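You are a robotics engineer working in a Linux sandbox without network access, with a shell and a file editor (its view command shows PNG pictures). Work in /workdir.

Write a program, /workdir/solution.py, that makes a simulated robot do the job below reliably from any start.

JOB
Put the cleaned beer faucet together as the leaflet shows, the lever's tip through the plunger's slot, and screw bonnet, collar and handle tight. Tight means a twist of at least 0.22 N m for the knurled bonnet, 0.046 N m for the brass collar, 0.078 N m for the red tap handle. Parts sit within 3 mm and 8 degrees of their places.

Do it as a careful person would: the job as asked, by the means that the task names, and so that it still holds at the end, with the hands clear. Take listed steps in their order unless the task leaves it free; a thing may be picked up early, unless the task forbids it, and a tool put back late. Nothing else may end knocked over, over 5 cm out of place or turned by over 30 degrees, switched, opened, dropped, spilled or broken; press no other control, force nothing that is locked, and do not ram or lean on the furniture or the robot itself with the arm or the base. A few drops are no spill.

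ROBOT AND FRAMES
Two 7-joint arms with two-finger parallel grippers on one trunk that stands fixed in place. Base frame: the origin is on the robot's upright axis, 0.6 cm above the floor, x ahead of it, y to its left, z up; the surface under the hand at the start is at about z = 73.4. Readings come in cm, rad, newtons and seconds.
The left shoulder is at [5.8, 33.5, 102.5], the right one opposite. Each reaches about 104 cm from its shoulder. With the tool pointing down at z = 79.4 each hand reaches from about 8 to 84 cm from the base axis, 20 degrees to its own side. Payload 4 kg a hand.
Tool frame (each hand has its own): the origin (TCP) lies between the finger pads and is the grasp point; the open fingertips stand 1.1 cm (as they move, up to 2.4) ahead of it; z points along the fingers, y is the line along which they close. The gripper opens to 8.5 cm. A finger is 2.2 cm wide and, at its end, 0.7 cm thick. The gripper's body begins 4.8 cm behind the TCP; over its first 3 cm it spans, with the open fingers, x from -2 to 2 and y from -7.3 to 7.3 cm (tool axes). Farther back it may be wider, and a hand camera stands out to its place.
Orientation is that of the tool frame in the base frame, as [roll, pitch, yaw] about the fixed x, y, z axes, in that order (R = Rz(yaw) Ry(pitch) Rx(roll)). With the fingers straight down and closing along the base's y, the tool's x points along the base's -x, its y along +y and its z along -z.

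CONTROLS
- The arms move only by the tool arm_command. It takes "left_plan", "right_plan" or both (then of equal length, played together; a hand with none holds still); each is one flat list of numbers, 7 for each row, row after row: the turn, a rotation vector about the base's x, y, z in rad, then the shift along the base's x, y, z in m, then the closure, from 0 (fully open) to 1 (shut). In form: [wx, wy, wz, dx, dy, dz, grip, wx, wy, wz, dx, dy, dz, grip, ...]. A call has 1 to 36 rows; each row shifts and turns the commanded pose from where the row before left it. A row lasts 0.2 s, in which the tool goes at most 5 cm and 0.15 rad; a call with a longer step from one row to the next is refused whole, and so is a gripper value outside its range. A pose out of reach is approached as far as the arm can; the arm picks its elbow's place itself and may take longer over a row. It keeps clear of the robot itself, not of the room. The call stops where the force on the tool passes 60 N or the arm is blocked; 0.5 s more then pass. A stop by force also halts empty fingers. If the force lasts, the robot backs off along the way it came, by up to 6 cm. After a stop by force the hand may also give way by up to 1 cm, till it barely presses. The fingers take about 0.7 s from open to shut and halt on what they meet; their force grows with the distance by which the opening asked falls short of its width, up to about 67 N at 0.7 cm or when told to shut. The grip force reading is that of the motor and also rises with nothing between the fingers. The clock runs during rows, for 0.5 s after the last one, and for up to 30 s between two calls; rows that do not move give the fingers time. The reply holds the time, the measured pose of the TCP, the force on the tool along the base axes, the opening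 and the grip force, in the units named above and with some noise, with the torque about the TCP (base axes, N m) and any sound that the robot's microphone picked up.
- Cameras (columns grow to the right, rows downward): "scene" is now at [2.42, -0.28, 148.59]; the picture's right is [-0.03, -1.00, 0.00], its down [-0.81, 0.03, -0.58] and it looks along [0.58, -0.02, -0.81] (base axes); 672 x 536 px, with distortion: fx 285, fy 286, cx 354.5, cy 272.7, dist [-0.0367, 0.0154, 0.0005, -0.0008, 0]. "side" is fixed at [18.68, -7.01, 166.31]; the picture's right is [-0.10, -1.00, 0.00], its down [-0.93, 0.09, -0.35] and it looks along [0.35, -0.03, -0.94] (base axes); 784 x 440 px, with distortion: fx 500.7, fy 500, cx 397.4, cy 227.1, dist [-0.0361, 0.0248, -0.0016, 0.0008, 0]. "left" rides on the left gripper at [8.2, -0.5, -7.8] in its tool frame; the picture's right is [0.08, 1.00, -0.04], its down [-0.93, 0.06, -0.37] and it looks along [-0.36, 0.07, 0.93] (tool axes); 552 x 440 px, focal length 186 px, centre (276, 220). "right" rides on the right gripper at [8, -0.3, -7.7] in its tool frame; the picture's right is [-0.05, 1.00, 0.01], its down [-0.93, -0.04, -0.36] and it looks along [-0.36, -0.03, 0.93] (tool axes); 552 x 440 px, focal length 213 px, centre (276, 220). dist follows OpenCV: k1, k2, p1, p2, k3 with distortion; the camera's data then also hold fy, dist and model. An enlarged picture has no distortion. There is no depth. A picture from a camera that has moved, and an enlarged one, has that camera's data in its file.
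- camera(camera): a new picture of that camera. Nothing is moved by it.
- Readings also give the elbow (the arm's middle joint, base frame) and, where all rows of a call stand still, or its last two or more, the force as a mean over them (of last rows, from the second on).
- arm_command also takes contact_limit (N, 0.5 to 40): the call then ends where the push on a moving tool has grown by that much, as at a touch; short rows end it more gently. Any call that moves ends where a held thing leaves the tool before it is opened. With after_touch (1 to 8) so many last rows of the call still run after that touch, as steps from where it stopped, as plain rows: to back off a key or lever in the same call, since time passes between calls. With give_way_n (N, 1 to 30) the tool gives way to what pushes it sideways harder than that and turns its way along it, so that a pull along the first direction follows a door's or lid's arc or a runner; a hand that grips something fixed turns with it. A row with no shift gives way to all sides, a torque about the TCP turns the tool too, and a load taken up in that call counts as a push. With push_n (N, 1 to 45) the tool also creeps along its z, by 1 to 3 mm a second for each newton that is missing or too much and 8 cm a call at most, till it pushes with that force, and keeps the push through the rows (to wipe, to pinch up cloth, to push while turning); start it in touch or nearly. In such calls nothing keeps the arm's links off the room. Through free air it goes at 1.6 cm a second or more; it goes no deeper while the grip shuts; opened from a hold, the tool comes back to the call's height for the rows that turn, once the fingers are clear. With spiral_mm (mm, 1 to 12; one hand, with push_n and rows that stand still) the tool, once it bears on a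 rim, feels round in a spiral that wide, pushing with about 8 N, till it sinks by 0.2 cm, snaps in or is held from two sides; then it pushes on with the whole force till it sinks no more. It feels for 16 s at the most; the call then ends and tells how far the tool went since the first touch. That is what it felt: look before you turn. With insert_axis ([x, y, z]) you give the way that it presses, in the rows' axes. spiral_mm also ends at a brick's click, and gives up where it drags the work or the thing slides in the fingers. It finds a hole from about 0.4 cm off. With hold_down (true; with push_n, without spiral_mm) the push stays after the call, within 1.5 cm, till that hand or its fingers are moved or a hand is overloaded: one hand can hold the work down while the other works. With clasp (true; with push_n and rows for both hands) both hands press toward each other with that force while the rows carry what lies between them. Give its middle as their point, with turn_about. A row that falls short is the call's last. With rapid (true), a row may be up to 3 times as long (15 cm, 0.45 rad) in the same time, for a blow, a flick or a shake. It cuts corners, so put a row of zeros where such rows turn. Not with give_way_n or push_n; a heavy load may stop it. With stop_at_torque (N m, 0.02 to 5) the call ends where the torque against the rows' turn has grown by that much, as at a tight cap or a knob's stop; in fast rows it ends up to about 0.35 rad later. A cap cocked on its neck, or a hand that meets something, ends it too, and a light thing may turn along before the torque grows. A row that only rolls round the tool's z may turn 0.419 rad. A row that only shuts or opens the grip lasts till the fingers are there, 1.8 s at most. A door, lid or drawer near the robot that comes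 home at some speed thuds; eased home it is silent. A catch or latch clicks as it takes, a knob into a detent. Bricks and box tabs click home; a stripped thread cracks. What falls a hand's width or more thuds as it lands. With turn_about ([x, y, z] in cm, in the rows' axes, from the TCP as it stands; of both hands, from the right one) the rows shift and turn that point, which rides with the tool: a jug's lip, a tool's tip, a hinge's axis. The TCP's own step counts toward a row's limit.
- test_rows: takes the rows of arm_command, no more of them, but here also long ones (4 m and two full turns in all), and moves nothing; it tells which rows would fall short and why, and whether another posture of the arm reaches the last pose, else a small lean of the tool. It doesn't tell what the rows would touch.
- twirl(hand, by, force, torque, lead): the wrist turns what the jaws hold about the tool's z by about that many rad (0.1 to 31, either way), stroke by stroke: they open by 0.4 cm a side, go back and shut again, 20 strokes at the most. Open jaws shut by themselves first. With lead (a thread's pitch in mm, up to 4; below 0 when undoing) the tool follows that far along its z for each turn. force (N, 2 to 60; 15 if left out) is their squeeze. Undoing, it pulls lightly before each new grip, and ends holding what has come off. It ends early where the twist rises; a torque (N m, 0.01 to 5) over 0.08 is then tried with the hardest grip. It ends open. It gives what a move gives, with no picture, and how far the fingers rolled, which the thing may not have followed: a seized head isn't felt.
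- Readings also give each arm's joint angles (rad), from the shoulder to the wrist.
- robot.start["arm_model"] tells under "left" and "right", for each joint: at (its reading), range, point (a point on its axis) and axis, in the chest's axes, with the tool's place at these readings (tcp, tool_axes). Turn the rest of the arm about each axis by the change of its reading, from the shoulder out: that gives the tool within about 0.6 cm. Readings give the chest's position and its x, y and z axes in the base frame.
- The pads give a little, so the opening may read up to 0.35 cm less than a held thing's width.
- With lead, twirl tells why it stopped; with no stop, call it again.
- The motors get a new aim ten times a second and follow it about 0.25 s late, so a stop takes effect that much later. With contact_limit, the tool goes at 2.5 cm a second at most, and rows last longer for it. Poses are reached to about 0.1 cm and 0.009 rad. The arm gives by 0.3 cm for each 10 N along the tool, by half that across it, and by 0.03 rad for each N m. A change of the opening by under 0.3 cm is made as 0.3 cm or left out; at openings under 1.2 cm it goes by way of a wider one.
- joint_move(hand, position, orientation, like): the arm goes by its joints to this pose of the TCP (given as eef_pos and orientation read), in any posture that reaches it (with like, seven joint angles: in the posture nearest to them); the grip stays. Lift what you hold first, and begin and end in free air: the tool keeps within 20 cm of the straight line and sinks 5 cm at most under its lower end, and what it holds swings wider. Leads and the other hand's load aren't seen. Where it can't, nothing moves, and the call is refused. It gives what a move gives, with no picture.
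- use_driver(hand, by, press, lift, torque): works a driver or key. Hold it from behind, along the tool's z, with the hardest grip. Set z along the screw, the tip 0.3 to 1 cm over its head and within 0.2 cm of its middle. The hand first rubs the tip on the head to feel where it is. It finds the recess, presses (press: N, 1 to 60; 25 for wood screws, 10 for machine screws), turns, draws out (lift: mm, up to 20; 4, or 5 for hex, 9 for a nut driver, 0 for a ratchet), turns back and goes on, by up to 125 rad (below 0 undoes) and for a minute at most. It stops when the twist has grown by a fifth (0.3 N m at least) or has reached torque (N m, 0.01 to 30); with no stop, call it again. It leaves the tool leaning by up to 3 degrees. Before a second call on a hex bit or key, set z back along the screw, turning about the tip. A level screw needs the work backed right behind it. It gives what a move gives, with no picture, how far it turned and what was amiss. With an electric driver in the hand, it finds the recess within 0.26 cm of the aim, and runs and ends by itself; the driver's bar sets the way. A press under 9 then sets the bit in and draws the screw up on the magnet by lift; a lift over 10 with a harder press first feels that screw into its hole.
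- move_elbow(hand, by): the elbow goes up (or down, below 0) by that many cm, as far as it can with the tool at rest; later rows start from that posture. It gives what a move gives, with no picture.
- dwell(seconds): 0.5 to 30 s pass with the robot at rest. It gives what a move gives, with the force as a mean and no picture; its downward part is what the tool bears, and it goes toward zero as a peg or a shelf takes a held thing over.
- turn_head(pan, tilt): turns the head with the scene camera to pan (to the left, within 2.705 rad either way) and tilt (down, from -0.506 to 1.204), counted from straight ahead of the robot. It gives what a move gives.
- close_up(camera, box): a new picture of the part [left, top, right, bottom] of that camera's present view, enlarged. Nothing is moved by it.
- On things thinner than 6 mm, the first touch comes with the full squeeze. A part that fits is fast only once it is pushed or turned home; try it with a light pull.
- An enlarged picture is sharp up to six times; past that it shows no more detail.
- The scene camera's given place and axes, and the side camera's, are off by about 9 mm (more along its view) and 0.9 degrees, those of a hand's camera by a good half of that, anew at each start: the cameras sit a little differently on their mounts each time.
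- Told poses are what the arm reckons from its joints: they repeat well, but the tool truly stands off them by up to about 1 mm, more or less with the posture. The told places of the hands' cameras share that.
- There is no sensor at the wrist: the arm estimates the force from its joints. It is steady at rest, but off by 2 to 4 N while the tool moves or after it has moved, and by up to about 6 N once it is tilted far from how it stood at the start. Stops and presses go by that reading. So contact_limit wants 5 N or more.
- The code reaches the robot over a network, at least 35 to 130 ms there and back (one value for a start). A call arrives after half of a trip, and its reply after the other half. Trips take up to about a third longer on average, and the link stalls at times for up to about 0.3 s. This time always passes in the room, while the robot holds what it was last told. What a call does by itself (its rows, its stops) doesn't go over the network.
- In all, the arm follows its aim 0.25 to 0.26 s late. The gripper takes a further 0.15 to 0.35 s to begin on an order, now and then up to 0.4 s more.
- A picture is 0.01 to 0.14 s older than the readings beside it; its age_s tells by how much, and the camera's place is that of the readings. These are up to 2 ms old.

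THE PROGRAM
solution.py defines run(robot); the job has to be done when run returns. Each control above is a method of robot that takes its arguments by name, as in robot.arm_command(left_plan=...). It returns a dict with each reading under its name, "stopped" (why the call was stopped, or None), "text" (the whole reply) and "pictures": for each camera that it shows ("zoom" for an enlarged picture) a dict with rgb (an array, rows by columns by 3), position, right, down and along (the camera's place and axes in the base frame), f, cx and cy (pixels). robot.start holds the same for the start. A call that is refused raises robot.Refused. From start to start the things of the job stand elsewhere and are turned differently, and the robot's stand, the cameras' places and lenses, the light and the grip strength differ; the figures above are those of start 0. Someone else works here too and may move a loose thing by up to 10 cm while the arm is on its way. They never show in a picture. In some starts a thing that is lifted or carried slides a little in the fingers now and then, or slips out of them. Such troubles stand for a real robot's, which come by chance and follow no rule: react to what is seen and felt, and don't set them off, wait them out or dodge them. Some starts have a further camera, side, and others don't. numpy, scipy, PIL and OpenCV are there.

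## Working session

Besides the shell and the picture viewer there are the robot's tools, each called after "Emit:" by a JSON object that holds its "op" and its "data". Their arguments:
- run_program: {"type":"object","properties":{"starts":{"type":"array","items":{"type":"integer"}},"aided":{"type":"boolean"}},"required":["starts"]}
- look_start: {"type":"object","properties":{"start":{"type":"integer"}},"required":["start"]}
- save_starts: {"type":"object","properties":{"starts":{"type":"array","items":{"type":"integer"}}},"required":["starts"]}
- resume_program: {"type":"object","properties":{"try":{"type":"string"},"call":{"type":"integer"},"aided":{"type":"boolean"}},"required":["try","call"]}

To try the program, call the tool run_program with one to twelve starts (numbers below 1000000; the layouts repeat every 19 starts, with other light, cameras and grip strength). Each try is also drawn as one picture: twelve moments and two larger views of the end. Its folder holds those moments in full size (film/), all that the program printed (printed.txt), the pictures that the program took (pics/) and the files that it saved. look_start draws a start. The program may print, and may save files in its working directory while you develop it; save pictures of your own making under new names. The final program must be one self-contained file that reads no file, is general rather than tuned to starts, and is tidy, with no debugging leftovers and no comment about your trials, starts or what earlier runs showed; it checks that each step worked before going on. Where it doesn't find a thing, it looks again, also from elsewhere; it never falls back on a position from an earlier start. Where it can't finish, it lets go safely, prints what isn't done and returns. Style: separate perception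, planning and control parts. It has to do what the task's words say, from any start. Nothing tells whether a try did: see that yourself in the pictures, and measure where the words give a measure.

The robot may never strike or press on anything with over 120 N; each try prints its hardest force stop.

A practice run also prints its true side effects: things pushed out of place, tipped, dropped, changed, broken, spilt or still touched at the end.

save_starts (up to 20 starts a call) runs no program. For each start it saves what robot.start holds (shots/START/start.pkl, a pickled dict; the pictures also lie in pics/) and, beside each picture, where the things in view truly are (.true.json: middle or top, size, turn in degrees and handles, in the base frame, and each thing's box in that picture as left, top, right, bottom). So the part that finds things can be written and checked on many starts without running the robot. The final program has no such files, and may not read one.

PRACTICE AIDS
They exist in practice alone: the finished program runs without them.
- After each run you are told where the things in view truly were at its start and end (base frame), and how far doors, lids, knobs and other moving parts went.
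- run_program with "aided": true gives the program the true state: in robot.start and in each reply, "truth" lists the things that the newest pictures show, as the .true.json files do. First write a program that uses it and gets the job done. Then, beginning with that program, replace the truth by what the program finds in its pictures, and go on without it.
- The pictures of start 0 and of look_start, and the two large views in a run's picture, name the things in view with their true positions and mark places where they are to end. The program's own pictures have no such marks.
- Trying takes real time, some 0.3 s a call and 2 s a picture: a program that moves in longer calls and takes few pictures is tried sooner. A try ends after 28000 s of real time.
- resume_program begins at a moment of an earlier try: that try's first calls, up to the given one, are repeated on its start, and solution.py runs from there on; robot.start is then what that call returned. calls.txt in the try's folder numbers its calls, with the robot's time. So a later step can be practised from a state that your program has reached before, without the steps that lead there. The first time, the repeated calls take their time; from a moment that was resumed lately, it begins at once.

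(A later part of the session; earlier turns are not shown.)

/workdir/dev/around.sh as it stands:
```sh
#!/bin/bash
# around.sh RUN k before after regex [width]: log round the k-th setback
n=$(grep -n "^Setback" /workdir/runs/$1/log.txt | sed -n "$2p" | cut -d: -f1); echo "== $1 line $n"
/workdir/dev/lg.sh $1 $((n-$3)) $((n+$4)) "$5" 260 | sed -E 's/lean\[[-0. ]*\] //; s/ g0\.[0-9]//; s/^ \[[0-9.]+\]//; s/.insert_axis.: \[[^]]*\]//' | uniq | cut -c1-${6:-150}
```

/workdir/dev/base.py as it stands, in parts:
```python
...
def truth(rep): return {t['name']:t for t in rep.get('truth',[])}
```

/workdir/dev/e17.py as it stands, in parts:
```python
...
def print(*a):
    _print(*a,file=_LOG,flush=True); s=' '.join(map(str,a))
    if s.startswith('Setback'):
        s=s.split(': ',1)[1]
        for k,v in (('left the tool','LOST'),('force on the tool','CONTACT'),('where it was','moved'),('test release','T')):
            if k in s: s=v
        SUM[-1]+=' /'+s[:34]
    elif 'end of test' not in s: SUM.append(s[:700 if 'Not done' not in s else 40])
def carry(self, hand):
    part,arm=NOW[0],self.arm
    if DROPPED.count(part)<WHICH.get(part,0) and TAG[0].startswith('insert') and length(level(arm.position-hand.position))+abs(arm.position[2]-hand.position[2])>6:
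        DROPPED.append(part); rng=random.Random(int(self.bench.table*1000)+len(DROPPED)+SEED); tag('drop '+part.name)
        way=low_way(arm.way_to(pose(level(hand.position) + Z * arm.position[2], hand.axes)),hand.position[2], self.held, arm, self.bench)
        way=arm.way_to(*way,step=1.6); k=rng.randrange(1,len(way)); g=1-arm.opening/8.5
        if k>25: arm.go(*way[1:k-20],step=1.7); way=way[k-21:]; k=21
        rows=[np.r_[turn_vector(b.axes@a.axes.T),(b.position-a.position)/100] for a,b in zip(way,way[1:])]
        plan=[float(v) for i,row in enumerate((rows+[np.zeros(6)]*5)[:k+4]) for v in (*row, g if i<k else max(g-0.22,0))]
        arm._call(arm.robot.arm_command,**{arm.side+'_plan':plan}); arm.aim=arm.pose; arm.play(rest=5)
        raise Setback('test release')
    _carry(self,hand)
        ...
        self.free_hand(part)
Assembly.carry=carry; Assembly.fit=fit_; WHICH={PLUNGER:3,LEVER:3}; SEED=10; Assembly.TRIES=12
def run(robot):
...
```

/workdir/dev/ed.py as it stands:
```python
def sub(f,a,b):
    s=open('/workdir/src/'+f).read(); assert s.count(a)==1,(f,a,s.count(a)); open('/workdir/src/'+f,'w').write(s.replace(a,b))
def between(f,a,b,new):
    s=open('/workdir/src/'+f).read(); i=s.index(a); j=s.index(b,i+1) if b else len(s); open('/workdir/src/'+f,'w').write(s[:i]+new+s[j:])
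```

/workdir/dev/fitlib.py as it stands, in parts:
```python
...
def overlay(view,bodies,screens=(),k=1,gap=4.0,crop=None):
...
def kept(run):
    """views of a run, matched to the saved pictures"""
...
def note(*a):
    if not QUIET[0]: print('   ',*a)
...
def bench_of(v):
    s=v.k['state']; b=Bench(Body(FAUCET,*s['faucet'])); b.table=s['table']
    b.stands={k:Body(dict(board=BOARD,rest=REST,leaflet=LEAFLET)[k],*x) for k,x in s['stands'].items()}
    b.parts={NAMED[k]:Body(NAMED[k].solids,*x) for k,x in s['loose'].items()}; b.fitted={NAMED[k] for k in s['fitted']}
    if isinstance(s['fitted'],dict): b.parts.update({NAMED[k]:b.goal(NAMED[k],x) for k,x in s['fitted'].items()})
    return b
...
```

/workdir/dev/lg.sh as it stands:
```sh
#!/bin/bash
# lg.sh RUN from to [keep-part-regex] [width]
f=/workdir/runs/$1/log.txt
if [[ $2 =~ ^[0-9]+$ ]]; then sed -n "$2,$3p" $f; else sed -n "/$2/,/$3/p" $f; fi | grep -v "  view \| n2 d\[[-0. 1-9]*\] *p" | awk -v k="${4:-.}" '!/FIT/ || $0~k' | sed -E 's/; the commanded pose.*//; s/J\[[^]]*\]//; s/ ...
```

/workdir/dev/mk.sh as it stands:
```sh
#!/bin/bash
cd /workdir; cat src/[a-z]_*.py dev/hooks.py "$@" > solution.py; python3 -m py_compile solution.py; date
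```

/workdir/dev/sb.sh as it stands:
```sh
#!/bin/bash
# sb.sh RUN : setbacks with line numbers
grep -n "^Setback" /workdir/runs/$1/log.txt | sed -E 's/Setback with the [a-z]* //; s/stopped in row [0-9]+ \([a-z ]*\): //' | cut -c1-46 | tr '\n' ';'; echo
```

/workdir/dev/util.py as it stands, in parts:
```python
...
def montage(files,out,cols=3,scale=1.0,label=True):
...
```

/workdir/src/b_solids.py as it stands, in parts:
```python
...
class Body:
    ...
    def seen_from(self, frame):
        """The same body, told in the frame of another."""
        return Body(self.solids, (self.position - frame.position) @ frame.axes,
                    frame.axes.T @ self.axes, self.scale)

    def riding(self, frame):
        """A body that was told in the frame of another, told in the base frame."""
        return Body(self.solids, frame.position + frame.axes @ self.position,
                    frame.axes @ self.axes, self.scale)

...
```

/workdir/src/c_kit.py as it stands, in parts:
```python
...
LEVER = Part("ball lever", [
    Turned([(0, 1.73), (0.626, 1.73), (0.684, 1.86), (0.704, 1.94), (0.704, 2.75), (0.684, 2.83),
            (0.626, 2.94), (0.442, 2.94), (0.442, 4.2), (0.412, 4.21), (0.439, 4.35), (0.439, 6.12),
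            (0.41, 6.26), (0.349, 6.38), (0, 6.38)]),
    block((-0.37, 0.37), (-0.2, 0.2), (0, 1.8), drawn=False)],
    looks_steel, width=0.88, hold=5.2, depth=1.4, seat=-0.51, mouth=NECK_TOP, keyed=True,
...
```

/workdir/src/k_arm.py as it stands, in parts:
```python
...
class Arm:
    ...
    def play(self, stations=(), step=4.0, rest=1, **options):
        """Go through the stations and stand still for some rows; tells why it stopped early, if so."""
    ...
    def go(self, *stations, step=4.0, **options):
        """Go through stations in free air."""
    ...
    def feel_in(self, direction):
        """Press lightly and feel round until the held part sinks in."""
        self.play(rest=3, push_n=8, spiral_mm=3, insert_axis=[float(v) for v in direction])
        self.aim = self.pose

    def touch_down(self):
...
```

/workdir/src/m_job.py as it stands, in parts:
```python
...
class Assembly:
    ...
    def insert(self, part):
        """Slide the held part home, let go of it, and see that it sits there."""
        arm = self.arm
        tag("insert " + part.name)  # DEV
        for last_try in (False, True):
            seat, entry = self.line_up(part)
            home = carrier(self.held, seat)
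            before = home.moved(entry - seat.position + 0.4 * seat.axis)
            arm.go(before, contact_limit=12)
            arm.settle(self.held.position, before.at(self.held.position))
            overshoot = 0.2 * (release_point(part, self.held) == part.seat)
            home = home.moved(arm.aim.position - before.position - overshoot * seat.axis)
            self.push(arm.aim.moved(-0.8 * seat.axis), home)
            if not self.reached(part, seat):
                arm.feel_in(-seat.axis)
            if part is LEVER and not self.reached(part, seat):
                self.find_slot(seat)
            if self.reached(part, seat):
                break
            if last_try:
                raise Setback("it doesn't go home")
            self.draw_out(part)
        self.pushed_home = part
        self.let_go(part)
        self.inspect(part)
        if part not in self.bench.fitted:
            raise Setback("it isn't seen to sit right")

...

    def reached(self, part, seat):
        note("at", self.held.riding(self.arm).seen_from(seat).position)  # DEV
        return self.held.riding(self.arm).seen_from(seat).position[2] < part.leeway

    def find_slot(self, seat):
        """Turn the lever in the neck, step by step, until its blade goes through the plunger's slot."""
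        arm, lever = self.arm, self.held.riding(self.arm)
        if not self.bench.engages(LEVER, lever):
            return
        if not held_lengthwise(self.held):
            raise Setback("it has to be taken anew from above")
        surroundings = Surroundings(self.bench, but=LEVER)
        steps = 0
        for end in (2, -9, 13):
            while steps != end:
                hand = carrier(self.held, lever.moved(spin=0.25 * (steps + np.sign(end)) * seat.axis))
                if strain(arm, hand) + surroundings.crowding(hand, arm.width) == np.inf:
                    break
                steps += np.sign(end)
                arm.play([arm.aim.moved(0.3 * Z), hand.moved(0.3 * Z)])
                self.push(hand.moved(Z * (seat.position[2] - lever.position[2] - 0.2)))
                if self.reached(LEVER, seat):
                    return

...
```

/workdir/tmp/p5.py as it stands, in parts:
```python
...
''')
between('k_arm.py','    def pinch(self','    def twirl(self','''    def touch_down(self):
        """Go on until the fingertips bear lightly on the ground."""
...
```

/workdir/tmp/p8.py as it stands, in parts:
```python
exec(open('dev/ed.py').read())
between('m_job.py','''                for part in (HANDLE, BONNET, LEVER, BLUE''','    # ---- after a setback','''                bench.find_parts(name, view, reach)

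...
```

```bash
cd /workdir && for r in runs/03[23]_*; do echo -n "$(basename $r): "; sed -n '/## insert red/,/## tighten red/p' $r/log.txt | grep -E "FIT held|FIT red|   at " | head -5 | sed -E 's/ x \[[^]]*\]//; s/ z \[[^]]*\]//; s/ +/ /g; s/ s[01]\.[0-9]+//; s/FIT //; s/red tap handle \[[^]]*\]//; s/(\.[0-9][0-9])[0-9]+/\1/g; s/held //; s/\[ /[/g' | tr '\n' ' '; echo; done
```

```text
032_start116:  was [-0.04 0.01 7.37] sup0.00   same [-0.03 0.03 7.38] sup0.49   other [-0.13 0.03 7.57] sup0.66    sup0.00 ERR[0.06 0.17 -0.39]  at [0.10 -0.07 0.07] 
032_start118:  was [0.05 -0.01 7.72 ] sup0.00   same [0.03 0.00 7.69] sup0.58   other [0.08 0.00 7.56] sup0.66    sup0.00 ERR[0.06 -0.13 0.12]  at [-0.04 -0.05 -0.09 ] 
032_start119:  was [-0.46 0.04 7.13] sup0.00   same [-0.43 0.03 7.13] sup0.64   other [-0.37 0.02 7.03] sup0.62    sup0.00 ERR[-0.07 0.03 0.01]  at [-0.02 0.03 -0.11 ] 
032_start120:  was [-0.04 0.02 7.62] sup0.00   same [-0.04 0.01 7.63] sup0.50   other [-0.10 0.01 7.76] sup0.52    sup0.00 ERR[0. 0.14 0.07]  at [-0.06 0.00 0.00] 
032_start121:  was [-0.01 0.01 7.05] sup0.00   same [-0.00 0.00 7.06] sup0.56   other [-0.12 0.00 7.48] sup0.77    sup0.00 ERR[-0.01 0.17 -0.09]  at [0.05 0.04 -0.02] 
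032_start122:  was [0.02 -0.00 7.58] sup0.00   same [0.03 -0.01 7.58] sup0.33   other [0.01 -0.01 8.18] sup0.56    sup0.00 ERR[0.01 0.14 -0.19]  at [-0.02 0.07 -0.11] 
032_start123:  was [-0.53 0.00 7.64] sup0.00   same [-0.54 -0.01 7.63] sup0.68   other [-0.52 -0.01 7.55] sup0.71    sup0.00 ERR[-0.02 -0.08 0.06]  at [-0.04 0.18 -0.13] 
032_start124:  was [0.02 -0.03 7.05] sup0.00   same [0.01 -0.04 7.04] sup0.73   other [0.01 -0.04 7.01] sup0.73    sup0.00 ERR[0.04 -0.09 -0.07]  at [0.03 0.02 0.06] 
033_start125:  was [-2.08 -0.01 7.49] sup0.00   same [-2.09 -0.03 7.47] sup0.76   other [-2.09 -0.03 7.47] sup0.76    sup0.00 ERR[0.04 0.05 -0.21]  at [-0.01 0.00 -0.31] 
033_start126:  was [-0.94 0.01 7.07] sup0.00   same [-0.91 0. 7.11 ] sup0.50   other [-0.80 -0.00 7.17] sup0.63    sup0.00 ERR[0.08 -0.09 0.17]  at [-0.04 -0.06 0.16] 
033_start127:  was [-0.02 0.00 7.64] sup0.00   same [-0.01 0.01 7.63] sup0.75   other [0.03 0.01 7.52] sup0.79    sup0.00 ERR[0.07 -0.03 0.03]  at [-0.03 -0.07 -0.01] 
033_start128:  was [0.05 -0.00 7.53] sup0.00   same [0.07 -0.00 7.55] sup0.39   other [0.01 0.00 8.09] sup0.76    sup0.00 ERR[0.01 -0.09 0.03]  at [0.00 0.00 0.08] 
033_start129:  was [-0.03 0.01 7.32] sup0.00   same [0.01 -0.00 7.38] sup0.77   other [-0.07 0.00 7.62] sup0.85    sup0.00 ERR[0.05 -0.08 -0.08]  at [0.06 -0.07 -0.17] 
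033_start130: 
033_start131:  was [-0.01 0.00 7.44] sup0.00   same [-0.02 0.01 7.43] sup0.75   other [-0.02 0.01 7.43] sup0.75    sup0.00 ERR[0.02 0.08 0.01]  at [0.00 -0.09 0.15] 
033_start132:  was [-0.01 -0.01 7.24 ] sup0.00   same [-0.01 -0.02 7.24] sup0.68   other [-0.01 -0.02 7.24] sup0.68    sup0.00 ERR[0.05 0.04 0.03]  at [-0.05 -0.10 0.27] 
033_start133:  was [-0.04 -0.03 7.30] sup0.00   same [-0.05 0.00 7.30] sup0.63   other [-0.05 0.00 7.30] sup0.63    sup0.00 ERR[-0.09 0.03 0.04]  at [0.03 0.06 -0.06] 
033_start134:  was [-0.01 -0.01 7.11] sup0.00   same [-0.02 0.00 7.10] sup0.67   other [-0.03 0.00 7.14] sup0.68    sup0.00 ERR[-0.01 -0.09 -0.15]  at [0.00 -0.04 -0.27] 
033_start136: 
```

```bash
cd /workdir && grep -h "spiral_mm" runs/0[23]*/log.txt | sed -E 's/.*\] w[0-9.]+ g[0-9.]+ +//; s/[0-9]+\.[0-9]+/N/g' | sort | uniq -c | sort -rn | cut -c1-330 | head; for f in runs/0[23]*/log.txt; do awk -v f=$f '/^## /{t=$0} /spiral_mm/{print f, t}' $f; done | sed -E 's/ cpu.*//; s/.*## //' | sort | uniq -c
```

```text
      5 the left tool went since the first touch: [-N, N, -N] | stopped in row 3 (left hand): it sank and bears again, or is held from two sides; the commanded pose is now the measured one
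      4 the right tool went since the first touch: [-N, N, -N]
      3 the right tool went since the first touch: [-N, -N, -N] | stopped in row 3 (right hand): it sank and bears again, or is held from two sides; the commanded pose is now the measured one
      2 the right tool went since the first touch: [-N, -N, -N]
      2 the left tool went since the first touch: [N, N, N] | stopped in row 3 (left hand): it sank and bears again, or is held from two sides; the commanded pose is now the measured one
      2 the left tool went since the first touch: [N, N, -N]
      2 the left tool went since the first touch: [-N, N, N] | stopped in row 3 (left hand): it sank and bears again, or is held from two sides; the commanded pose is now the measured one
      2 the left tool went since the first touch: [-N, -N, -N]
      1 the right tool went since the first touch: [N, N, N] | stopped in row 3 (right hand): it sank and bears again, or is held from two sides; the commanded pose is now the measured one
      1 the right tool went since the first touch: [N, N, N]
     23 insert ball lever
      2 insert black ball washer
      2 insert blue friction washer
      1 insert brass collar
      3 insert red tap handle
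      1 insert valve plunger
```

```bash
cd /workdir && for f in runs/0[23]*/log.txt; do awk -v f=$f '/^## /{t=$0} /^    at /{ if (pend) {print "   then", $0; pend=0}; at=$0} /spiral_mm/{ if (t !~ /lever/) {s=$0; sub(/.*tool went since the first touch/,"",s); print substr(f,6,12), substr(t,11,12), at, substr(s,1,90); pend=1}}' $f; done | sed -E 's/ +/ /g'
```

```text
020_start8/l valve plunge at [ 0.051 -0.087 4.52 ] : [0.06, 0.05, 0.07]
 then at [ 0.058 -0.019 0.072]
021_start33/ brass collar at [0.046 0.039 0.302] : [-0.04, -0.06, -0.08] | stopped in row 3 (right hand): it sank and bears again, or is he
 then at [0.033 0.009 0.223]
023_start0/l black ball w at [-0.001 -0.013 4.021] : [-0.05, -0.34, -3.41] | stopped in row 3 (right hand): it sank and bears again, or is he
 then at [-0.25 0.173 0.602]
023_start0/l black ball w at [ 0.043 -0.022 4.056] : [0.1, -0.31, -3.48] | stopped in row 3 (right hand): it sank and bears again, or is held
 then at [-0.264 0.017 0.557]
030_start113 red tap hand at [ 0.055 -0.139 0.315] : [0.03, 0.01, 0.0] | stopped in row 3 (left hand): it sank and bears again, or is held fr
 then at [ 0.082 -0.158 0.316]
030_start113 red tap hand at [ 0.03 -0.099 0.305] : [-0.03, 0.0, 0.0] | stopped in row 3 (left hand): it sank and bears again, or is held fr
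 then at [ 0.043 -0.125 0.305]
032_start119 blue frictio at [-0. 0.022 2.099] : [-0.08, 0.16, -0.04]
 then at [-0.187 0.017 2.04 ]
032_start119 blue frictio at [0.04 0.005 2.095] : [0.22, -0.12, 0.01]
 then at [0.168 0.256 2.095]
033_start132 red tap hand at [-0.052 -0.101 0.271] : [0.01, 0.01, 0.0] | stopped in row 3 (left hand): it sank and bears again, or is held fr
 then at [-0.045 -0.086 0.261]
```

```bash
cd /workdir && cat > /tmp/e.py <<'EOF'
exec(open('/workdir/dev/ed.py').read())
sub('k_arm.py','''        """Press lightly and feel round until the held part sinks in."""
        self.play(rest=3, push_n=8, spiral_mm=3, insert_axis=[float(v) for v in direction])
        self.aim = self.pose
''','''        """Press lightly and feel round; tells whether the held part sank in or is held from two sides."""
        why = self.play(rest=3, push_n=8, spiral_mm=3, insert_axis=[float(v) for v in direction])
        self.aim = self.pose
        return "two sides" in (why or "")
''')
sub('m_job.py','''            if not self.reached(part, seat):
                arm.feel_in(-seat.axis)
            if part is LEVER and not self.reached(part, seat):
                self.find_slot(seat)
            if self.reached(part, seat):
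                break
''','''            guided = self.short_of(seat) > part.leeway and arm.feel_in(-seat.axis)
            if part is LEVER and self.short_of(seat) > part.leeway:
                self.find_slot(seat)
            if self.short_of(seat) < part.leeway + (0.25 if guided and part.torque else 0):
                break
''')
sub('m_job.py','''    def reached(self, part, seat):
        note("at", self.held.riding(self.arm).seen_from(seat).position)  # DEV
        return self.held.riding(self.arm).seen_from(seat).position[2] < part.leeway
''','''    def short_of(self, seat):
        """How far the held part still has to go."""
        note("at", self.held.riding(self.arm).seen_from(seat).position)  # DEV
        return self.held.riding(self.arm).seen_from(seat).position[2]
''')
sub('m_job.py','if self.reached(LEVER, seat):','if self.short_of(seat) < LEVER.leeway:')
EOF
python3 /tmp/e.py; grep -n "reached" src/*.py; sed -i 's/k=rng.randrange(1,len(way))/k=rng.randrange(1,min(len(way),rng.choice((7,10,99))))/; s/WHICH={PLUNGER:3,LEVER:3}; SEED=10/WHICH={BLACK_WASHER:1,BLUE_WASHER:1,BONNET:2,COLLAR:2,HANDLE:2}; SEED=20/' dev/e17.py; dev/mk.sh dev/e17.py
```

```text
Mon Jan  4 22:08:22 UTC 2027
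```

Emit:
{"op": "run_program", "data": {"starts": [130,136,137,138,139,140], "aided": true}}

```text
start 130: the program ran to its end; ended at 3021 s after 854 calls; force stops 0; side effects: faucet handle on the floor; picture: runs/034_start130/film.png
truly, at the start (base frame, cm): valve plunger middle [63.1, -37.9, 76.9], turned -98.0 degrees; ball lever middle [73.1, -3.3, 78.4], turned 7.0 degrees; black ball washer middle [67.9, -3.4, 76.5], turned -69.0 degrees; blue friction washer middle [66.3, 1.6, 76.4], turned -52.0 degrees; knurled bonnet middle [63.3, 6.9, 76.4], turned 166.0 degrees; brass collar middle [70.1, 3.8, 75.8], turned -73.0 degrees; red tap handle middle [70.3, 9.8, 79.3], turned -43.0 degrees; plunger rest middle [63.2, -37.0, 75.6], turned -98.0 degrees; faucet leaflet middle [81.3, -36.0, 86.8], turned -101.0 degrees; white spacer middle [33.6, -62.2, 76.4], turned -145.0 degrees
truly, at the end (base frame, cm): valve plunger middle [59.4, -23.3, 82.1], turned -104.0 degrees; ball lever middle [59.8, -21.8, 84.8], turned 83.0 degrees; black ball washer middle [59.8, -21.8, 84.8], turned -14.0 degrees; blue friction washer middle [59.8, -21.8, 85.2], turned -16.0 degrees; knurled bonnet middle [59.8, -21.8, 84.6], turned -67.0 degrees; brass collar middle [59.8, -21.8, 86.5], turned -42.0 degrees; red tap handle middle [57.4, -46.5, 1.6], turned -26.0 degrees; white spacer middle [33.6, -62.2, 76.4], turned -145.0 degrees; scrap tray middle [49.7, -68.2, 75.9], turned -163.0 degrees; white spacer middle [34.8, -73.3, 76.4], turned -104.0 degrees; rubber bumper middle [33.1, -80.1, 75.3], turned -104.0 degrees; rubber bumper middle [40.9, -82.0, 75.3], turned -104.0 degrees; black rod grip middle [50.6, -84.4, 78.5], turned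 -104.0 degrees; plunger rest middle [63.2, -37.0, 75.6], turned -97.0 degrees
plunger:
lever:
black: /T
blue: /T
bonnet: /T /T
collar: /T /T
handle: /T /T /it can't be put on as it is held. /it isn't seen to sit right. /moved /moved /the red tap handle isn't to be see /moved /the red tap handle isn't to be see /the red tap handle isn't to be see /moved /moved FAILED
Stopped: the red tap handle didn't go on

start 136: the program ran to its end; ended at 1996 s after 587 calls; force stops 0; side effects: none; picture: runs/034_start136/film.png
truly, at the start (base frame, cm): valve plunger middle [61.1, -45.6, 75.9], turned -107.0 degrees; ball lever middle [58.6, -14.3, 77.7], turned -136.0 degrees; black ball washer middle [54.7, -10.2, 75.5], turned -136.0 degrees; blue friction washer middle [58.7, -6.5, 75.4], turned -129.0 degrees; knurled bonnet middle [63.8, -2.8, 75.4], turned -160.0 degrees; brass collar middle [62.5, -8.4, 74.8], turned 60.0 degrees; red tap handle middle [66.6, -6.6, 78.4], turned 49.0 degrees; drying board middle [60.6, -8.4, 74.8], turned -136.0 degrees; plunger rest middle [61.4, -44.7, 74.6], turned -107.0 degrees
truly, at the end (base frame, cm): valve plunger middle [58.6, -28.2, 81.3], turned -103.0 degrees; ball lever middle [59.0, -26.6, 84.1], turned -114.0 degrees; black ball washer middle [59.0, -26.7, 84.0], turned -145.0 degrees; blue friction washer middle [59.0, -26.7, 84.4], turned -153.0 degrees; knurled bonnet middle [59.0, -26.7, 83.8], turned 17.0 degrees; brass collar middle [59.0, -26.6, 85.8], turned 18.0 degrees; red tap handle middle [59.0, -26.6, 90.4], turned 64.0 degrees; white spacer middle [35.3, -69.1, 75.1], turned -83.0 degrees; white spacer middle [36.3, -81.5, 75.1], turned -143.0 degrees; scrap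 tray middle [57.6, -73.4, 74.9], turned -95.0 degrees; plunger rest middle [61.4, -44.7, 74.6], turned -108.0 degrees; rubber bumper middle [34.1, -85.8, 74.3], turned -102.0 degrees; rubber bumper middle [41.9, -87.5, 74.3], turned -102.0 degrees; black rod grip middle [51.7, -89.5, 77.0], turned -102.0 degrees
plunger:
lever:
black: /T
blue: /T
bonnet: /T /T /it can't be put on as it is held. /it can't be put on as it is held. /it can't be put on as it is held. /it can't be put on as it is held. /it can't be put on as it is held. /it can't be put on as it is held.
collar: /T /T
handle: /T /T /it can't be put on as it is held.
The faucet is together; bonnet, collar and handle are tight.

start 137: the program ran to its end; ended at 6205 s after 1672 calls; force stops 0; side effects: none; picture: runs/034_start137/film.png
truly, at the start (base frame, cm): valve plunger middle [69.9, -23.8, 77.2], turned -65.0 degrees; ball lever middle [70.4, 10.3, 79.1], turned -99.0 degrees; black ball washer middle [64.4, 11.3, 76.8], turned 113.0 degrees; blue friction washer middle [65.4, 16.9, 76.7], turned 84.0 degrees; knurled bonnet middle [64.9, 23.1, 76.7], turned -153.0 degrees; brass collar middle [71.5, 14.3, 76.0], turned -95.0 degrees; red tap handle middle [71.9, 23.6, 79.8], turned 175.0 degrees; plunger rest middle [69.4, -22.9, 75.8], turned -65.0 degrees; white spacer middle [51.3, -44.8, 76.4], turned -83.0 degrees
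truly, at the end (base frame, cm): valve plunger middle [70.2, -25.4, 76.9], turned -64.0 degrees; ball lever middle [62.0, -1.0, 85.8], turned -94.0 degrees; black ball washer middle [62.1, -1.1, 85.7], turned 39.0 degrees; blue friction washer middle [62.0, -1.1, 86.2], turned 19.0 degrees; knurled bonnet middle [62.0, -1.1, 85.6], turned 2.0 degrees; brass collar middle [62.0, -1.0, 87.6], turned -136.0 degrees; red tap handle middle [52.6, -16.4, 75.8], turned 8.0 degrees; rubber bumper middle [45.1, -62.9, 75.6], turned -95.0 degrees; white spacer middle [50.9, -55.1, 76.4], turned -85.0 degrees; rubber bumper middle [53.0, -63.6, 75.6], turned -95.0 degrees; white spacer middle [51.3, -44.8, 76.4], turned -83.0 degrees; black rod grip middle [63.0, -64.4, 78.2], turned -95.0 degrees; scrap tray middle [62.7, -46.2, 75.9], turned -67.0 degrees; red player middle [42.0, -89.1, 75.6], turned -95.0 degrees; red player middle [50.0, -89.7, 75.6], turned -95.0 degrees
plunger: /it can't be put on as it is held. /moved /moved /moved /moved /moved /moved /moved /moved /moved /the valve plunger isn't to be seen /moved FAILED
lever:
black: /T /it isn't seen to sit right.
blue: /T
bonnet: /T /the left hand fell short of its go /T /moved /moved
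collar: /T /T
handle: /T /T /it can't be put on as it is held. /it can't be put on as it is held. /it isn't seen to sit right. /it can't be put on as it is held. /it isn't seen to sit right. /it can't be put on as it is held. /LOST /the left hand fell short of its go /it isn't seen to sit right. /it can't be put on as it is held. FAILED
Stopped: the red tap handle didn't go on

start 138: the program ran to its end; ended at 2318 s after 630 calls; force stops 0; side effects: faucet bonnet on the floor; picture: runs/034_start138/film.png
truly, at the start (base frame, cm): valve plunger middle [61.4, -37.0, 76.2], turned -93.0 degrees; ball lever middle [73.4, 2.5, 77.9], turned -46.0 degrees; black ball washer middle [69.6, -1.3, 75.8], turned -25.0 degrees; blue friction washer middle [66.0, 2.5, 75.7], turned -36.0 degrees; knurled bonnet middle [63.7, 5.5, 75.7], turned -121.0 degrees; brass collar middle [69.9, 5.4, 75.1], turned -23.0 degrees; red tap handle middle [66.7, 8.9, 78.5], turned -97.0 degrees; plunger rest middle [61.4, -36.1, 74.9], turned -93.0 degrees; white spacer middle [42.1, -49.8, 75.7], turned -150.0 degrees; scrap tray middle [56.8, -55.5, 75.1], turned -71.0 degrees; drying board middle [67.8, 4.4, 75.1], turned -46.0 degrees; white spacer middle [44.6, -60.9, 75.7], turned -74.0 degrees
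truly, at the end (base frame, cm): valve plunger middle [59.0, -9.3, 81.3], turned -94.0 degrees; ball lever middle [59.1, -7.9, 83.9], turned -94.0 degrees; black ball washer middle [59.1, -7.8, 83.9], turned 47.0 degrees; blue friction washer middle [59.1, -7.9, 84.3], turned -40.0 degrees; knurled bonnet middle [65.6, 132.7, 1.3], turned 64.0 degrees; brass collar middle [69.9, 5.4, 75.1], turned -23.0 degrees; red tap handle middle [66.7, 8.9, 78.5], turned -97.0 degrees
plunger:
lever:
black: /T
blue: /T
bonnet: /T /T /moved /there is no way to take the knurle /it doesn't keep still. /moved /moved /moved /the right hand fell short of its g /the right hand fell short of its g /the right hand fell short of its g /the right hand fell short of its g FAILED
Stopped: the knurled bonnet didn't go on
The hands couldn't be taken away: the right hand fell short of its goal.

start 139: the program ran to its end; ended at 2255 s after 651 calls; force stops 0; side effects: none; picture: runs/034_start139/film.png
truly, at the start (base frame, cm): valve plunger middle [59.6, -27.4, 77.3], turned -59.0 degrees; ball lever middle [55.9, 2.8, 79.2], turned -71.0 degrees; black ball washer middle [48.5, 6.5, 76.9], turned -96.0 degrees; blue friction washer middle [50.4, 1.0, 76.8], turned 123.0 degrees; knurled bonnet middle [45.7, 10.0, 76.8], turned 155.0 degrees; brass collar middle [52.2, 8.5, 76.1], turned 99.0 degrees; red tap handle middle [51.8, 16.3, 79.9], turned 180.0 degrees; drying board middle [51.3, 7.3, 76.2], turned -71.0 degrees; plunger rest middle [59.1, -26.6, 76.0], turned -59.0 degrees
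truly, at the end (base frame, cm): valve plunger middle [62.2, -10.3, 82.9], turned -87.0 degrees; ball lever middle [62.1, -8.7, 85.8], turned -97.0 degrees; black ball washer middle [62.1, -8.6, 85.8], turned -96.0 degrees; blue friction washer middle [62.1, -8.7, 86.2], turned -119.0 degrees; knurled bonnet middle [62.1, -8.7, 85.6], turned -64.0 degrees; brass collar middle [62.1, -8.7, 87.6], turned 57.0 degrees; red tap handle middle [62.1, -8.7, 92.4], turned 154.0 degrees; white spacer middle [50.1, -59.0, 76.5], turned -129.0 degrees; white spacer middle [57.0, -66.2, 76.5], turned -103.0 degrees; rubber bumper middle [53.6, -72.2, 75.7], turned -87.0 degrees; rubber bumper middle [61.5, -71.8, 75.7], turned -87.0 degrees; scrap tray middle [69.5, -51.2, 76.1], turned -80.0 degrees; black rod grip middle [71.5, -71.2, 78.7], turned -87.0 degrees; plunger rest middle [59.1, -26.6, 76.0], turned -59.0 degrees
plunger:
lever:
black: /T
blue: /T
bonnet: /T /it doesn't keep still. /it doesn't keep still. /it can't be put on as it is held. /T
collar: /T /T
handle: /T /T
The faucet is together; bonnet, collar and handle are tight.

start 140: the program ran to its end; ended at 1420 s after 465 calls; force stops 0; side effects: none; picture: runs/034_start140/film.png
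truly, at the start (base frame, cm): valve plunger middle [50.1, -25.9, 77.2], turned -94.0 degrees; ball lever middle [61.7, 10.9, 78.9], turned -75.0 degrees; black ball washer middle [56.8, 9.5, 76.9], turned 108.0 degrees; blue friction washer middle [55.5, 14.6, 76.8], turned -74.0 degrees; knurled bonnet middle [53.3, 18.7, 76.8], turned 72.0 degrees; brass collar middle [61.1, 13.8, 76.2], turned -28.0 degrees; red tap handle middle [60.0, 22.5, 79.5], turned 4.0 degrees; plunger rest middle [50.2, -25.0, 76.0], turned -94.0 degrees; drying board middle [57.9, 15.2, 76.2], turned -75.0 degrees
truly, at the end (base frame, cm): valve plunger middle [58.4, -2.7, 82.2], turned -95.0 degrees; ball lever middle [58.6, -1.3, 84.8], turned -99.0 degrees; black ball washer middle [58.6, -1.3, 84.7], turned 106.0 degrees; blue friction washer middle [58.6, -1.3, 85.1], turned -94.0 degrees; knurled bonnet middle [58.6, -1.3, 84.5], turned -5.0 degrees; brass collar middle [58.6, -1.3, 86.3], turned 93.0 degrees; red tap handle middle [58.6, -1.3, 90.6], turned -7.0 degrees; white spacer middle [37.7, -59.6, 76.7], turned -134.0 degrees; rubber bumper middle [44.1, -65.6, 75.9], turned -42.0 degrees; rubber bumper middle [51.4, -63.9, 75.9], turned -71.0 degrees; white spacer middle [46.1, -44.3, 76.7], turned -64.0 degrees; black rod grip middle [58.6, -62.3, 79.0], turned -134.0 degrees; scrap tray middle [54.1, -52.7, 76.4], turned -68.0 degrees; red player middle [37.8, -89.1, 76.0], turned -95.0 degrees; red player middle [45.8, -89.8, 76.0], turned -95.0 degrees; plunger rest middle [50.2, -25.0, 76.0], turned -93.0 degrees
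plunger:
lever:
black: /T
blue: /T
bonnet: /T /T
collar: /T /T
handle: /T /T
The faucet is together; bonnet, collar and handle are tight.
```

```bash
cd /workdir; dev/sb.sh 034_start137 | cut -c1-700; dev/around.sh 034_start137 1 24 50 "plunger|held" 170
```

```text
91:plunger: it can't be put on as it is held.;106:plunger: the valve plunger isn't where it ;264:plunger: the valve plunger isn't where it ;417:plunger: the valve plunger isn't where it ;569:plunger: the valve plunger isn't where it ;723:plunger: the valve plunger isn't where it ;884:plunger: the valve plunger isn't where it ;1040:plunger: the valve plunger isn't where it;1195:plunger: the valve plunger isn't where it;1351:plunger: the valve plunger isn't where it;1496:plunger: the valve plunger isn't to be se;1646:plunger: the valve plunger isn't where it;1731:ball washer: test release.;1850:ball washer: it isn't seen to sit right.;1894:friction washer: test release.;2009:bonnet: test relea
== 034_start137 line 91
## pick plunger cpu 59
 plan plunger seats 0.32 right [0. 0. 0. -1.13] proper_holds 2.00
 r n14 d[31.25 30.27 -10.74] p[71.11 -27.69 89.22] yaw-1.14 f[1.8 3.4 -0.7] w3.05 
 FIT plunger [68.53 -20.79 77.37] z [0.42 -0.90 0.] sup0.51 0.51 0.57 ERR[0.06 -0.04 0.18]
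 FIT plunger [68.53 -20.79 77.32] z [0.42 -0.90 -0.01] sup0.46 0.46 0.6 ERR[0.06 -0.05 0.09]
 FIT plunger [70.70 -26.19 77.37] z [-0.41 0.91 0.] sup0.27 0.27 0.43 ERR[-0.57 0.67 0.18]
 FIT plunger [68.37 -21.86 77.37] z [0.47 -0.88 0.] sup0.25 0.28 0.36 ERR[0.07 -1.03 0.18]
 plan plunger room_on_rest 10.15 right [0. 0. 0. -2.70] makeshift_holds 6.73
 r n14 d[-1.29 3.89 -0.95] p[69.73 -23.71 88.2] yaw-2.70 f[1.5 1.3 -0.9] w7.73 
 FIT plunger [68.48 -20.76 77.37] z [0.42 -0.90 0.] sup0.59 0.59 0.55 ERR[0.01 -0.01 0.18]
 FIT plunger [68.45 -20.77 77.31] z [0.42 -0.90 -0.00] sup0.52 0.52 0.58 ERR[-0.02 -0.02 0.1]
 r n3 d[-0.04 0.03 -6.12] cl12 p[69.67 -23.75 82.03] yaw-2.70 f[0.8 1.9 0.1] w7.73 
 FIT plunger [68.51 -20.75 77.37] z [0.42 -0.90 0.] sup0.52 0.52 0.59 ERR[0.03 -0.01 0.18]
 FIT plunger [68.50 -20.75 77.37] z [0.42 -0.90 -0.00] sup0.48 0.48 0.6 ERR[0.02 -0.01 0.15]
 roll 10.0 0.75
 r n11 d[0.02 0. -4.2] cl10 p[69.72 -23.74 77.79] yaw-2.70 f[1.6 0.9 0.8] w7.73 
 r n2 d[0.21 -0.07 0.2] cl10 p[69.95 -23.8 78.04] yaw-2.71 f[1.9 -0.4 0.4] w7.73 
 r n3 d[0. 0. 0.] p[69.95 -23.8 78.09] yaw-2.71 f[2. -0.3 1.2] w6.67 g45.2 
 TRUE plunger ([69.9, -23.8, 77.2], -65.0, 0, [76.2, 78.2])
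 r n6 d[0. 0. 2.4] cl20 p[69.98 -23.81 80.5] yaw-2.71 f[2. 3.8 0.6] w6.72 g45.5 
## insert plunger cpu 72
Setback with the plunger: it can't be put on as it is held.
## recover plunger cpu 72
 r n3 d[0.03 -1.24 1.11] p[70. -25.02 81.57] yaw-2.72 f[0.1 2.6 -1.1] w6.72 g45.6 
 r n2 d[0. 0. -1.96] cl15 p[70.01 -25.03 79.54] yaw-2.72 f[3.1 4.2 -0.3] w6.72 g45.6 
 r n11 d[0. 0. -2.] cl7 p[70.05 -24.97 79.11] yaw-2.72 f[2.8 1.5 2.] w6.72 g46.1 stopped in row 6 (right hand): CONTACT
 r n3 d[0. 0. 0.] p[70.02 -25.09 79.1] yaw-2.72 f[2.3 1.1 1.1] w7.8 
 r n4 d[-0.03 -0.11 4.19] p[69.95 -25.14 83.31] yaw-2.72 f[1.4 2.4 0.1] w7.8 
## pick plunger cpu 72
 plan plunger seats 1.74 right [0. 0. 0. -1.14] proper_holds 2.00
 r n15 d[1.16 -2.65 5.96] p[71.09 -27.82 89.26] yaw-1.13 f[1.6 1.8 0.1] w3.05 
 FIT plunger [68.24 -21.12 77.37] z [0.41 -0.91 0.] sup0.20 0.2 0.43 ERR[-0.58 1.2 0.48]
 FIT plunger [68.96 -22.74 77.37] z [0.4 -0.91 0.] sup0.20 0.21 0.39 ERR[0.11 -0.43 0.48]
 FIT plunger [68.57 -22.25 77.37] z [0.48 -0.87 0.] sup0.20 0.22 0.38 ERR[0.02 0.21 0.48]
 FIT plunger [70.58 -26.27 77.37] z [-0.41 0.90 0.] sup0.20 0.25 0.31 ERR[-1.02 2.18 0.48]
Setback with the plunger: the valve plunger isn't where it was.
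## recover plunger cpu 77
 r n3 d[0. 0. 0.] p[71.1 -27.82 89.29] yaw-1.14 f[1.5 1.7 -0.2] w3.05 
 r n4 d[-0.1 -0.1 4.23] p[71.03 -27.94 93.5] yaw-1.14 f[1. 3.3 -0.8] w3.05 
 r n1 d[-0.05 -0.11 0.01] p[71.02 -28.08 93.5] yaw-1.14 f[-0.1 3. -0.2] w3.05 
 r n12 d[-31.03 -30.06 6.5] p[39.9 -58.12 100.05] yaw-2.20 f[2.3 0.6 0.] w3.05 
## stock cpu 78
```

```bash
cd /workdir && sed -n '/## stock/,/## pick/p' runs/034_start137/log.txt | head -40 | grep -E "rest|plunger|board" | cut -c1-200; grep -n "view" runs/034_start137/log.txt | sed -n 16,24p; cat dev/w.py dev/v.py
```

```text
    FIT board [68.704 17.329 74.747] x [-0.16 -0.99  0.  ] z [0. 0. 1.] s1.069 sup0.45 
    FIT rest [ 69.521 -24.131  74.747] x [ 0.42 -0.91  0.  ] z [0. 0. 1.] s1.069 sup0.55 
    FIT board [68.232 17.348 74.747] x [-0.15 -0.99  0.  ] z [0. 0. 1.] s1.069 sup0.41 
    FIT valve plunger [ 68.61  -22.001  77.376] x [ 0. -0. -1.] z [ 0.418 -0.908  0.   ] s1.069 sup0.71 0.71 0.68 [0.76 0.56 0.32]  ERR[ 0.12 -1.26  0.18]
    FIT valve plunger [ 70.705 -26.489  77.376] x [-0.  0. -1.] z [-0.428  0.904  0.   ] s1.069 sup0.31 0.31 0.53 [0.89 0.69 0.61]  ERR[-0.64  0.35  0.18]
## pick valve plunger cpu 59
    FIT board [68.699 17.252 74.747] x [-0.16 -0.99  0.  ] z [0. 0. 1.] s1.069 sup0.51 
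    FIT rest [ 69.106 -24.083  74.747] x [ 0.39 -0.92  0.  ] z [0. 0. 1.] s1.069 sup0.58 
    FIT board [68.23  17.339 74.747] x [-0.15 -0.99  0.  ] z [0. 0. 1.] s1.069 sup0.44 
40:    view 15 head
44:    view 16 head
64:    view 17 head
70:    view 18 right
77:    view 19 right
81:    view 20 right
101:    view 21 right
112:    view 22 head
113:    view 23 head
# w.py scale RUN:line ... : the last view before each log line
exec(open('/workdir/dev/fitlib.py').read())
k=float(sys.argv[1]); ims=[]; C={}
for a in sys.argv[2:]:
    r,n=a.split(':'); L=open(f'/workdir/runs/{r}/log.txt').read().split('\n')[:int(n)]
    i=int([l for l in L if l.startswith('    view ')][-1].split()[1])
    if r not in C: C[r]=kept(r)
    ims.append(C[r][i].rgb[:, :][:440*2]); print(a,i)
ims=[cv2.resize(m,(552,440),interpolation=cv2.INTER_AREA) for m in ims]
montage(ims,'/workdir/tmp/a.png',cols=3,scale=k)
# v.py RUN scale n1 n2 ... : montage of kept views
exec(open('/workdir/dev/fitlib.py').read())
V=kept(sys.argv[1]); k=float(sys.argv[2])
montage([V[int(n)].rgb for n in sys.argv[3:]],'/workdir/tmp/a.png',cols=3,scale=k)
```

```bash
cd /workdir && python3 dev/w.py 1 034_start137:64 034_start137:70 034_start137:77 034_start137:81 034_start137:101 034_start137:44; sed -n 1,40p runs/034_start137/log.txt | grep -E "FIT|mount" | cut -c1-200
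```

```text
034_start137:64 17
034_start137:70 18
034_start137:77 19
034_start137:81 20
034_start137:101 21
034_start137:44 16
    FIT rough [64.085 -2.259 81.19 ] x [-0.07 -1.    0.  ] z [0. 0. 1.] s1.047 sup0.38 
    mount left [-0.346 -0.563  0.886  0.    -0.002 -0.007]
    mount right [ 0.669  0.466  1.564 -0.003  0.005 -0.002]
    FIT faucet [62.067 -1.065 83.071] x [-0.08 -1.    0.  ] z [0. 0. 1.] s1.069 sup0.45 
```

View /workdir/tmp/a.png

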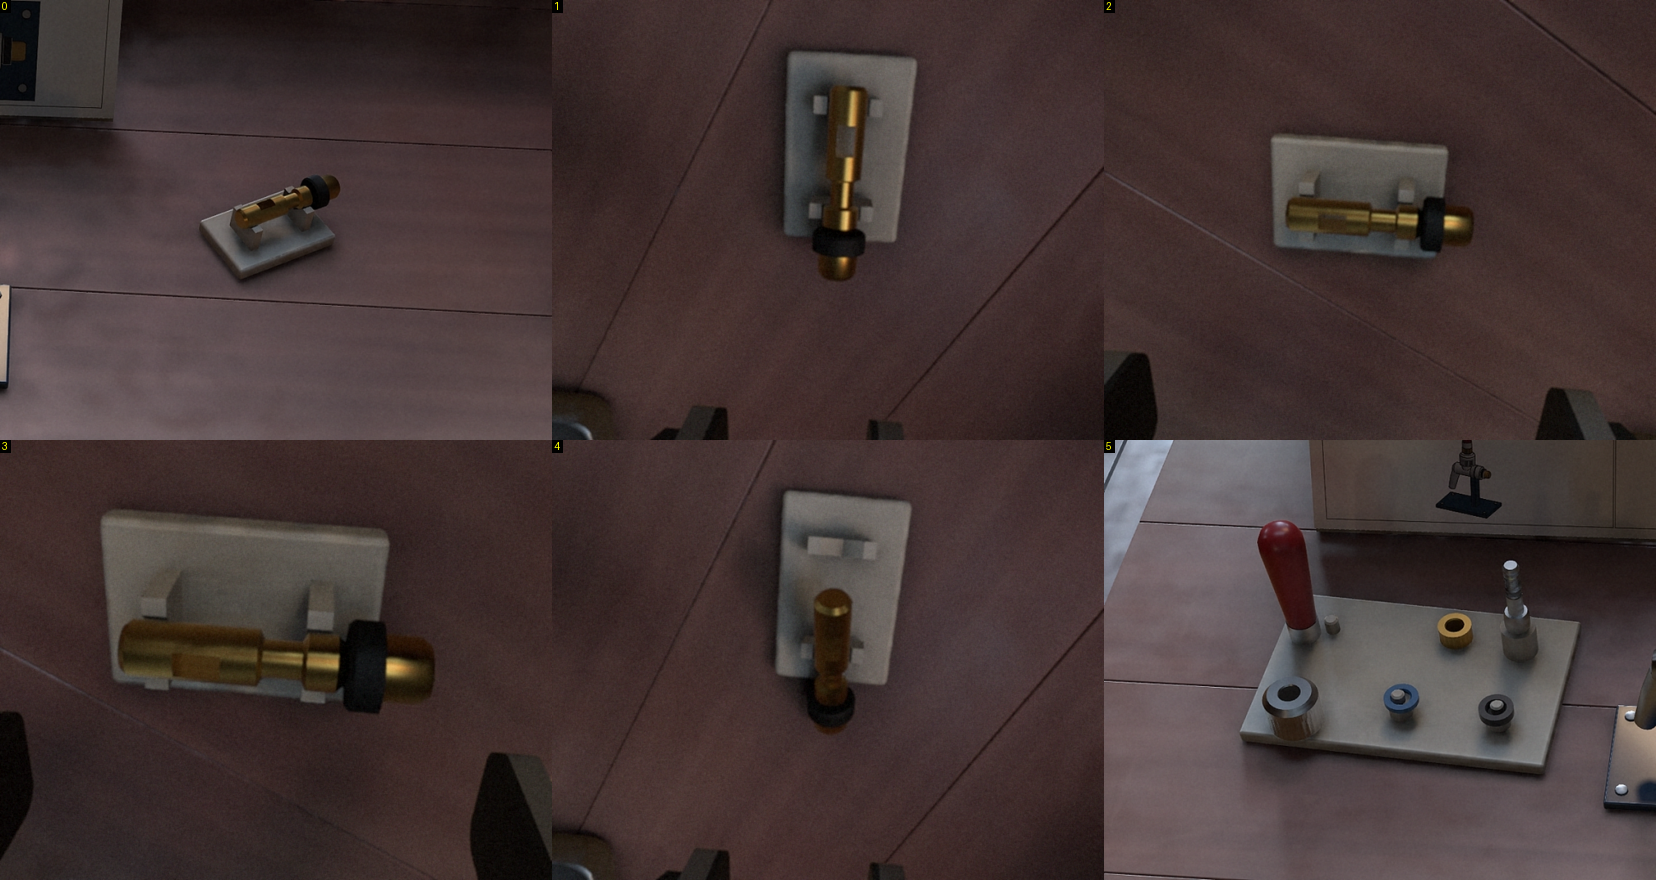

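```bash
cd /workdir && for r in runs/03[0-4]_*; do echo -n "$(basename $r | cut -c10-) $(grep -m1 'FIT rough' $r/log.txt | grep -o 'sup.*' | cut -c4-7)/$(grep -m1 'FIT faucet' $r/log.txt | grep -o 'sup.*'| cut -c4-7)/$(grep -m2 'FIT board' $r/log.txt | tail -1| grep -o 'sup.*'| cut -c4-7)/$(grep -m1 'FIT rest' $r/log.txt | grep -o 'sup.*'| cut -c4-7) P$(grep -m1 'FIT valve' $r/log.txt | grep -o 'ERR.*' | cut -c4- | tr -s ' ') H$(grep -m1 'FIT knurl' $r/log.txt | grep -o 'ERR.*' | cut -c4-| tr -s ' ')"; echo; done | paste - -; cat > dev/t19.py <<'EOF'
exec(open('/workdir/dev/fitlib.py').read())
V=kept('034_start137'); b=bench_of(V[18]); print(b.scale,b.table,V[16].k['e'])
for n,t in V[18].truth.items(): print(n,t['centre'],t.get('size'),t['foot_top_z']) if 'aucet' in n or 'board' in n else 0
V[5].rgb; V[5].mount.error=V[16].k['e']
montage([overlay(V[i],[b.faucet],k=1) for i in (5,12,13,14)],'/workdir/tmp/a.png',cols=2,scale=1.3)
EOF
OMP_NUM_THREADS=1 python3 dev/t19.py
```

```text
103 0.67/0.45/0.51/0.70 P[0.01 0.28 0.1 ] H[ 0.12 -0.09 0.04]	104 0.70/0.64/0.60/0.63 P[-0.11 -0.15 0.01] H[ 0.21 0.23 -0.06]
109 0.82/0.63/0.56/0.55 P[-0.05 -0.05 0.12] H[ 0.12 -0.04 0.06]	111 0.67/0.70/0.49/0.68 P[ 0.26 -0.34 0.06] H[0.03 0.3 0.02]
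112 0.64/0.54/0.62/0.72 P[ 0.05 -0.11 -0.03] H[-0.12 0.17 -0.08]	113 0.81/0.71/0.65/0.75 P[-0.12 0.12 0.09] H[ 0.11 -0.25 0.17]
103 0.68/0.47/0.51/0.72 P[-0.11 0.58 0.21] H[ 0.34 -0.45 0.15]	104 0.70/0.62/0.61/0.64 P[-0.09 -0.16 0.01] H[ 0.19 0.23 -0.06]
114 0.80/0.72/0.66/0.70 P[-0.12 0.16 0.09] H[ 0.25 -0.08 0.05]	115 0.61/0.70/0.57/0.73 P[0.07 0.1 0.1 ] H[-0. 0.06 0.09]
116 0.72/0.70/0.59/0.73 P[ 0.11 -0. 0.12] H[-0.08 -0.28 0.08]	117 0.77/0.60/0.57/0.65 P[0.06 0.09 0.03] H[ 0.04 0.32 -0.02]
116 0.71/0.72/0.59/0.73 P[ 0.07 -0.03 0.09] H[-0.07 -0.22 0.05]	118 0.51/0.76/0.38/0.63 P[ 0.29 -0.37 0.02] H[-0.04 0.5 -0.06]
119 0.84/0.78/0.61/0.69 P[0.27 0.19 0.03] H[ 0.04 -0.1 0.01]	120 0.73/0.50/0.55/0.73 P[ 0.01 -0.02 0.1 ] H[0.09 0.09 0.03]
121 0.75/0.60/0.64/0.67 P[-0.11 -0.04 0.17] H[0.02 0.24 0.06]	122 0.67/0.53/0.71/0.65 P[ 0.33 -0.3 0.05] H[-0.16 0.12 -0.02]
123 0.64/0.69/0.49/0.70 P[-0.01 -0.06 0.11] H[-0.01 0.15 0.04]	124 0.80/0.76/0.59/0.68 P[ 0.12 0.04 -0.01] H[-0.26 -0.12 -0.01]
125 0.64/0.63/0.60/0.61 P[-0.01 -0.04 0.05] H[-0.03 0.14 -0.03]	126 0.73/0.74/0.47/0.64 P[-0.09 -0.06 0.02] H[-0.06 0.24 0.01]
127 0.81/0.72/0.57/0.73 P[0.03 0.01 0.09] H[0.03 0.21 0.03]	128 0.74/0.71/0.54/0.57 P[ 0.03 -0.01 0.21] H[0.15 0.09 0.15]
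129 0.86/0.74/0.67/0.65 P[0.11 0.07 0.13] H[ 0.09 -0.24 0.09]	130 0.72/// P H
131 0.68/0.69/0.60/0.62 P[-0.08 -0.13 0.02] H[ 0.08 0.15 -0.02]	132 0.77/0.56/0.53/0.67 P[0.24 0.33 0.03] H[ 0.27 -0.28 0.11]
133 0.81/0.72/0.68/0.67 P[0.1 0.04 0.06] H[-0.22 0.11 0.02]	134 0.81/0.72/0.64/0.73 P[ 0.08 -0.08 0.07] H[-0.19 -0.02 0.06]
136 0.78/// P H	130 0.74/0.60/0.58/0.70 P[0.07 0. 0.08] H[-0.11 -0.03 0.05]
136 0.80/0.69/0.56/0.63 P[0.12 0.02 0.2 ] H[ 0.06 -0.07 0.16]	137 0.38/0.45/0.41/0.55 P[ 0.12 -1.26 0.18] H[8.52 2.23 0.5 ]
138 0.72/0.71/0.51/0.70 P[ 0.07 -0.34 -0.04] H[ 0.14 0.12 -0.06]	139 0.78/0.74/0.59/0.78 P[ 0.08 -0.02 0.05] H[-0.04 0.04 -0.02]
140 0.67/0.65/0.63/0.56 P[ 0.13 -0.04 0.12] H[-0.02 -0.05 0.02]	
1.0685038002801444 74.74720663084666 [-0.408  0.43  -4.536 -0.001 -0.01   0.011]
drying board [68.3, 16.6, 76.1] [18.1, 11.7, 2.9] [74.6, 77.5]
faucet leaflet [89.5, 4.5, 87.0] [39.1, 17.9, 24.7] [74.6, 99.3]
```

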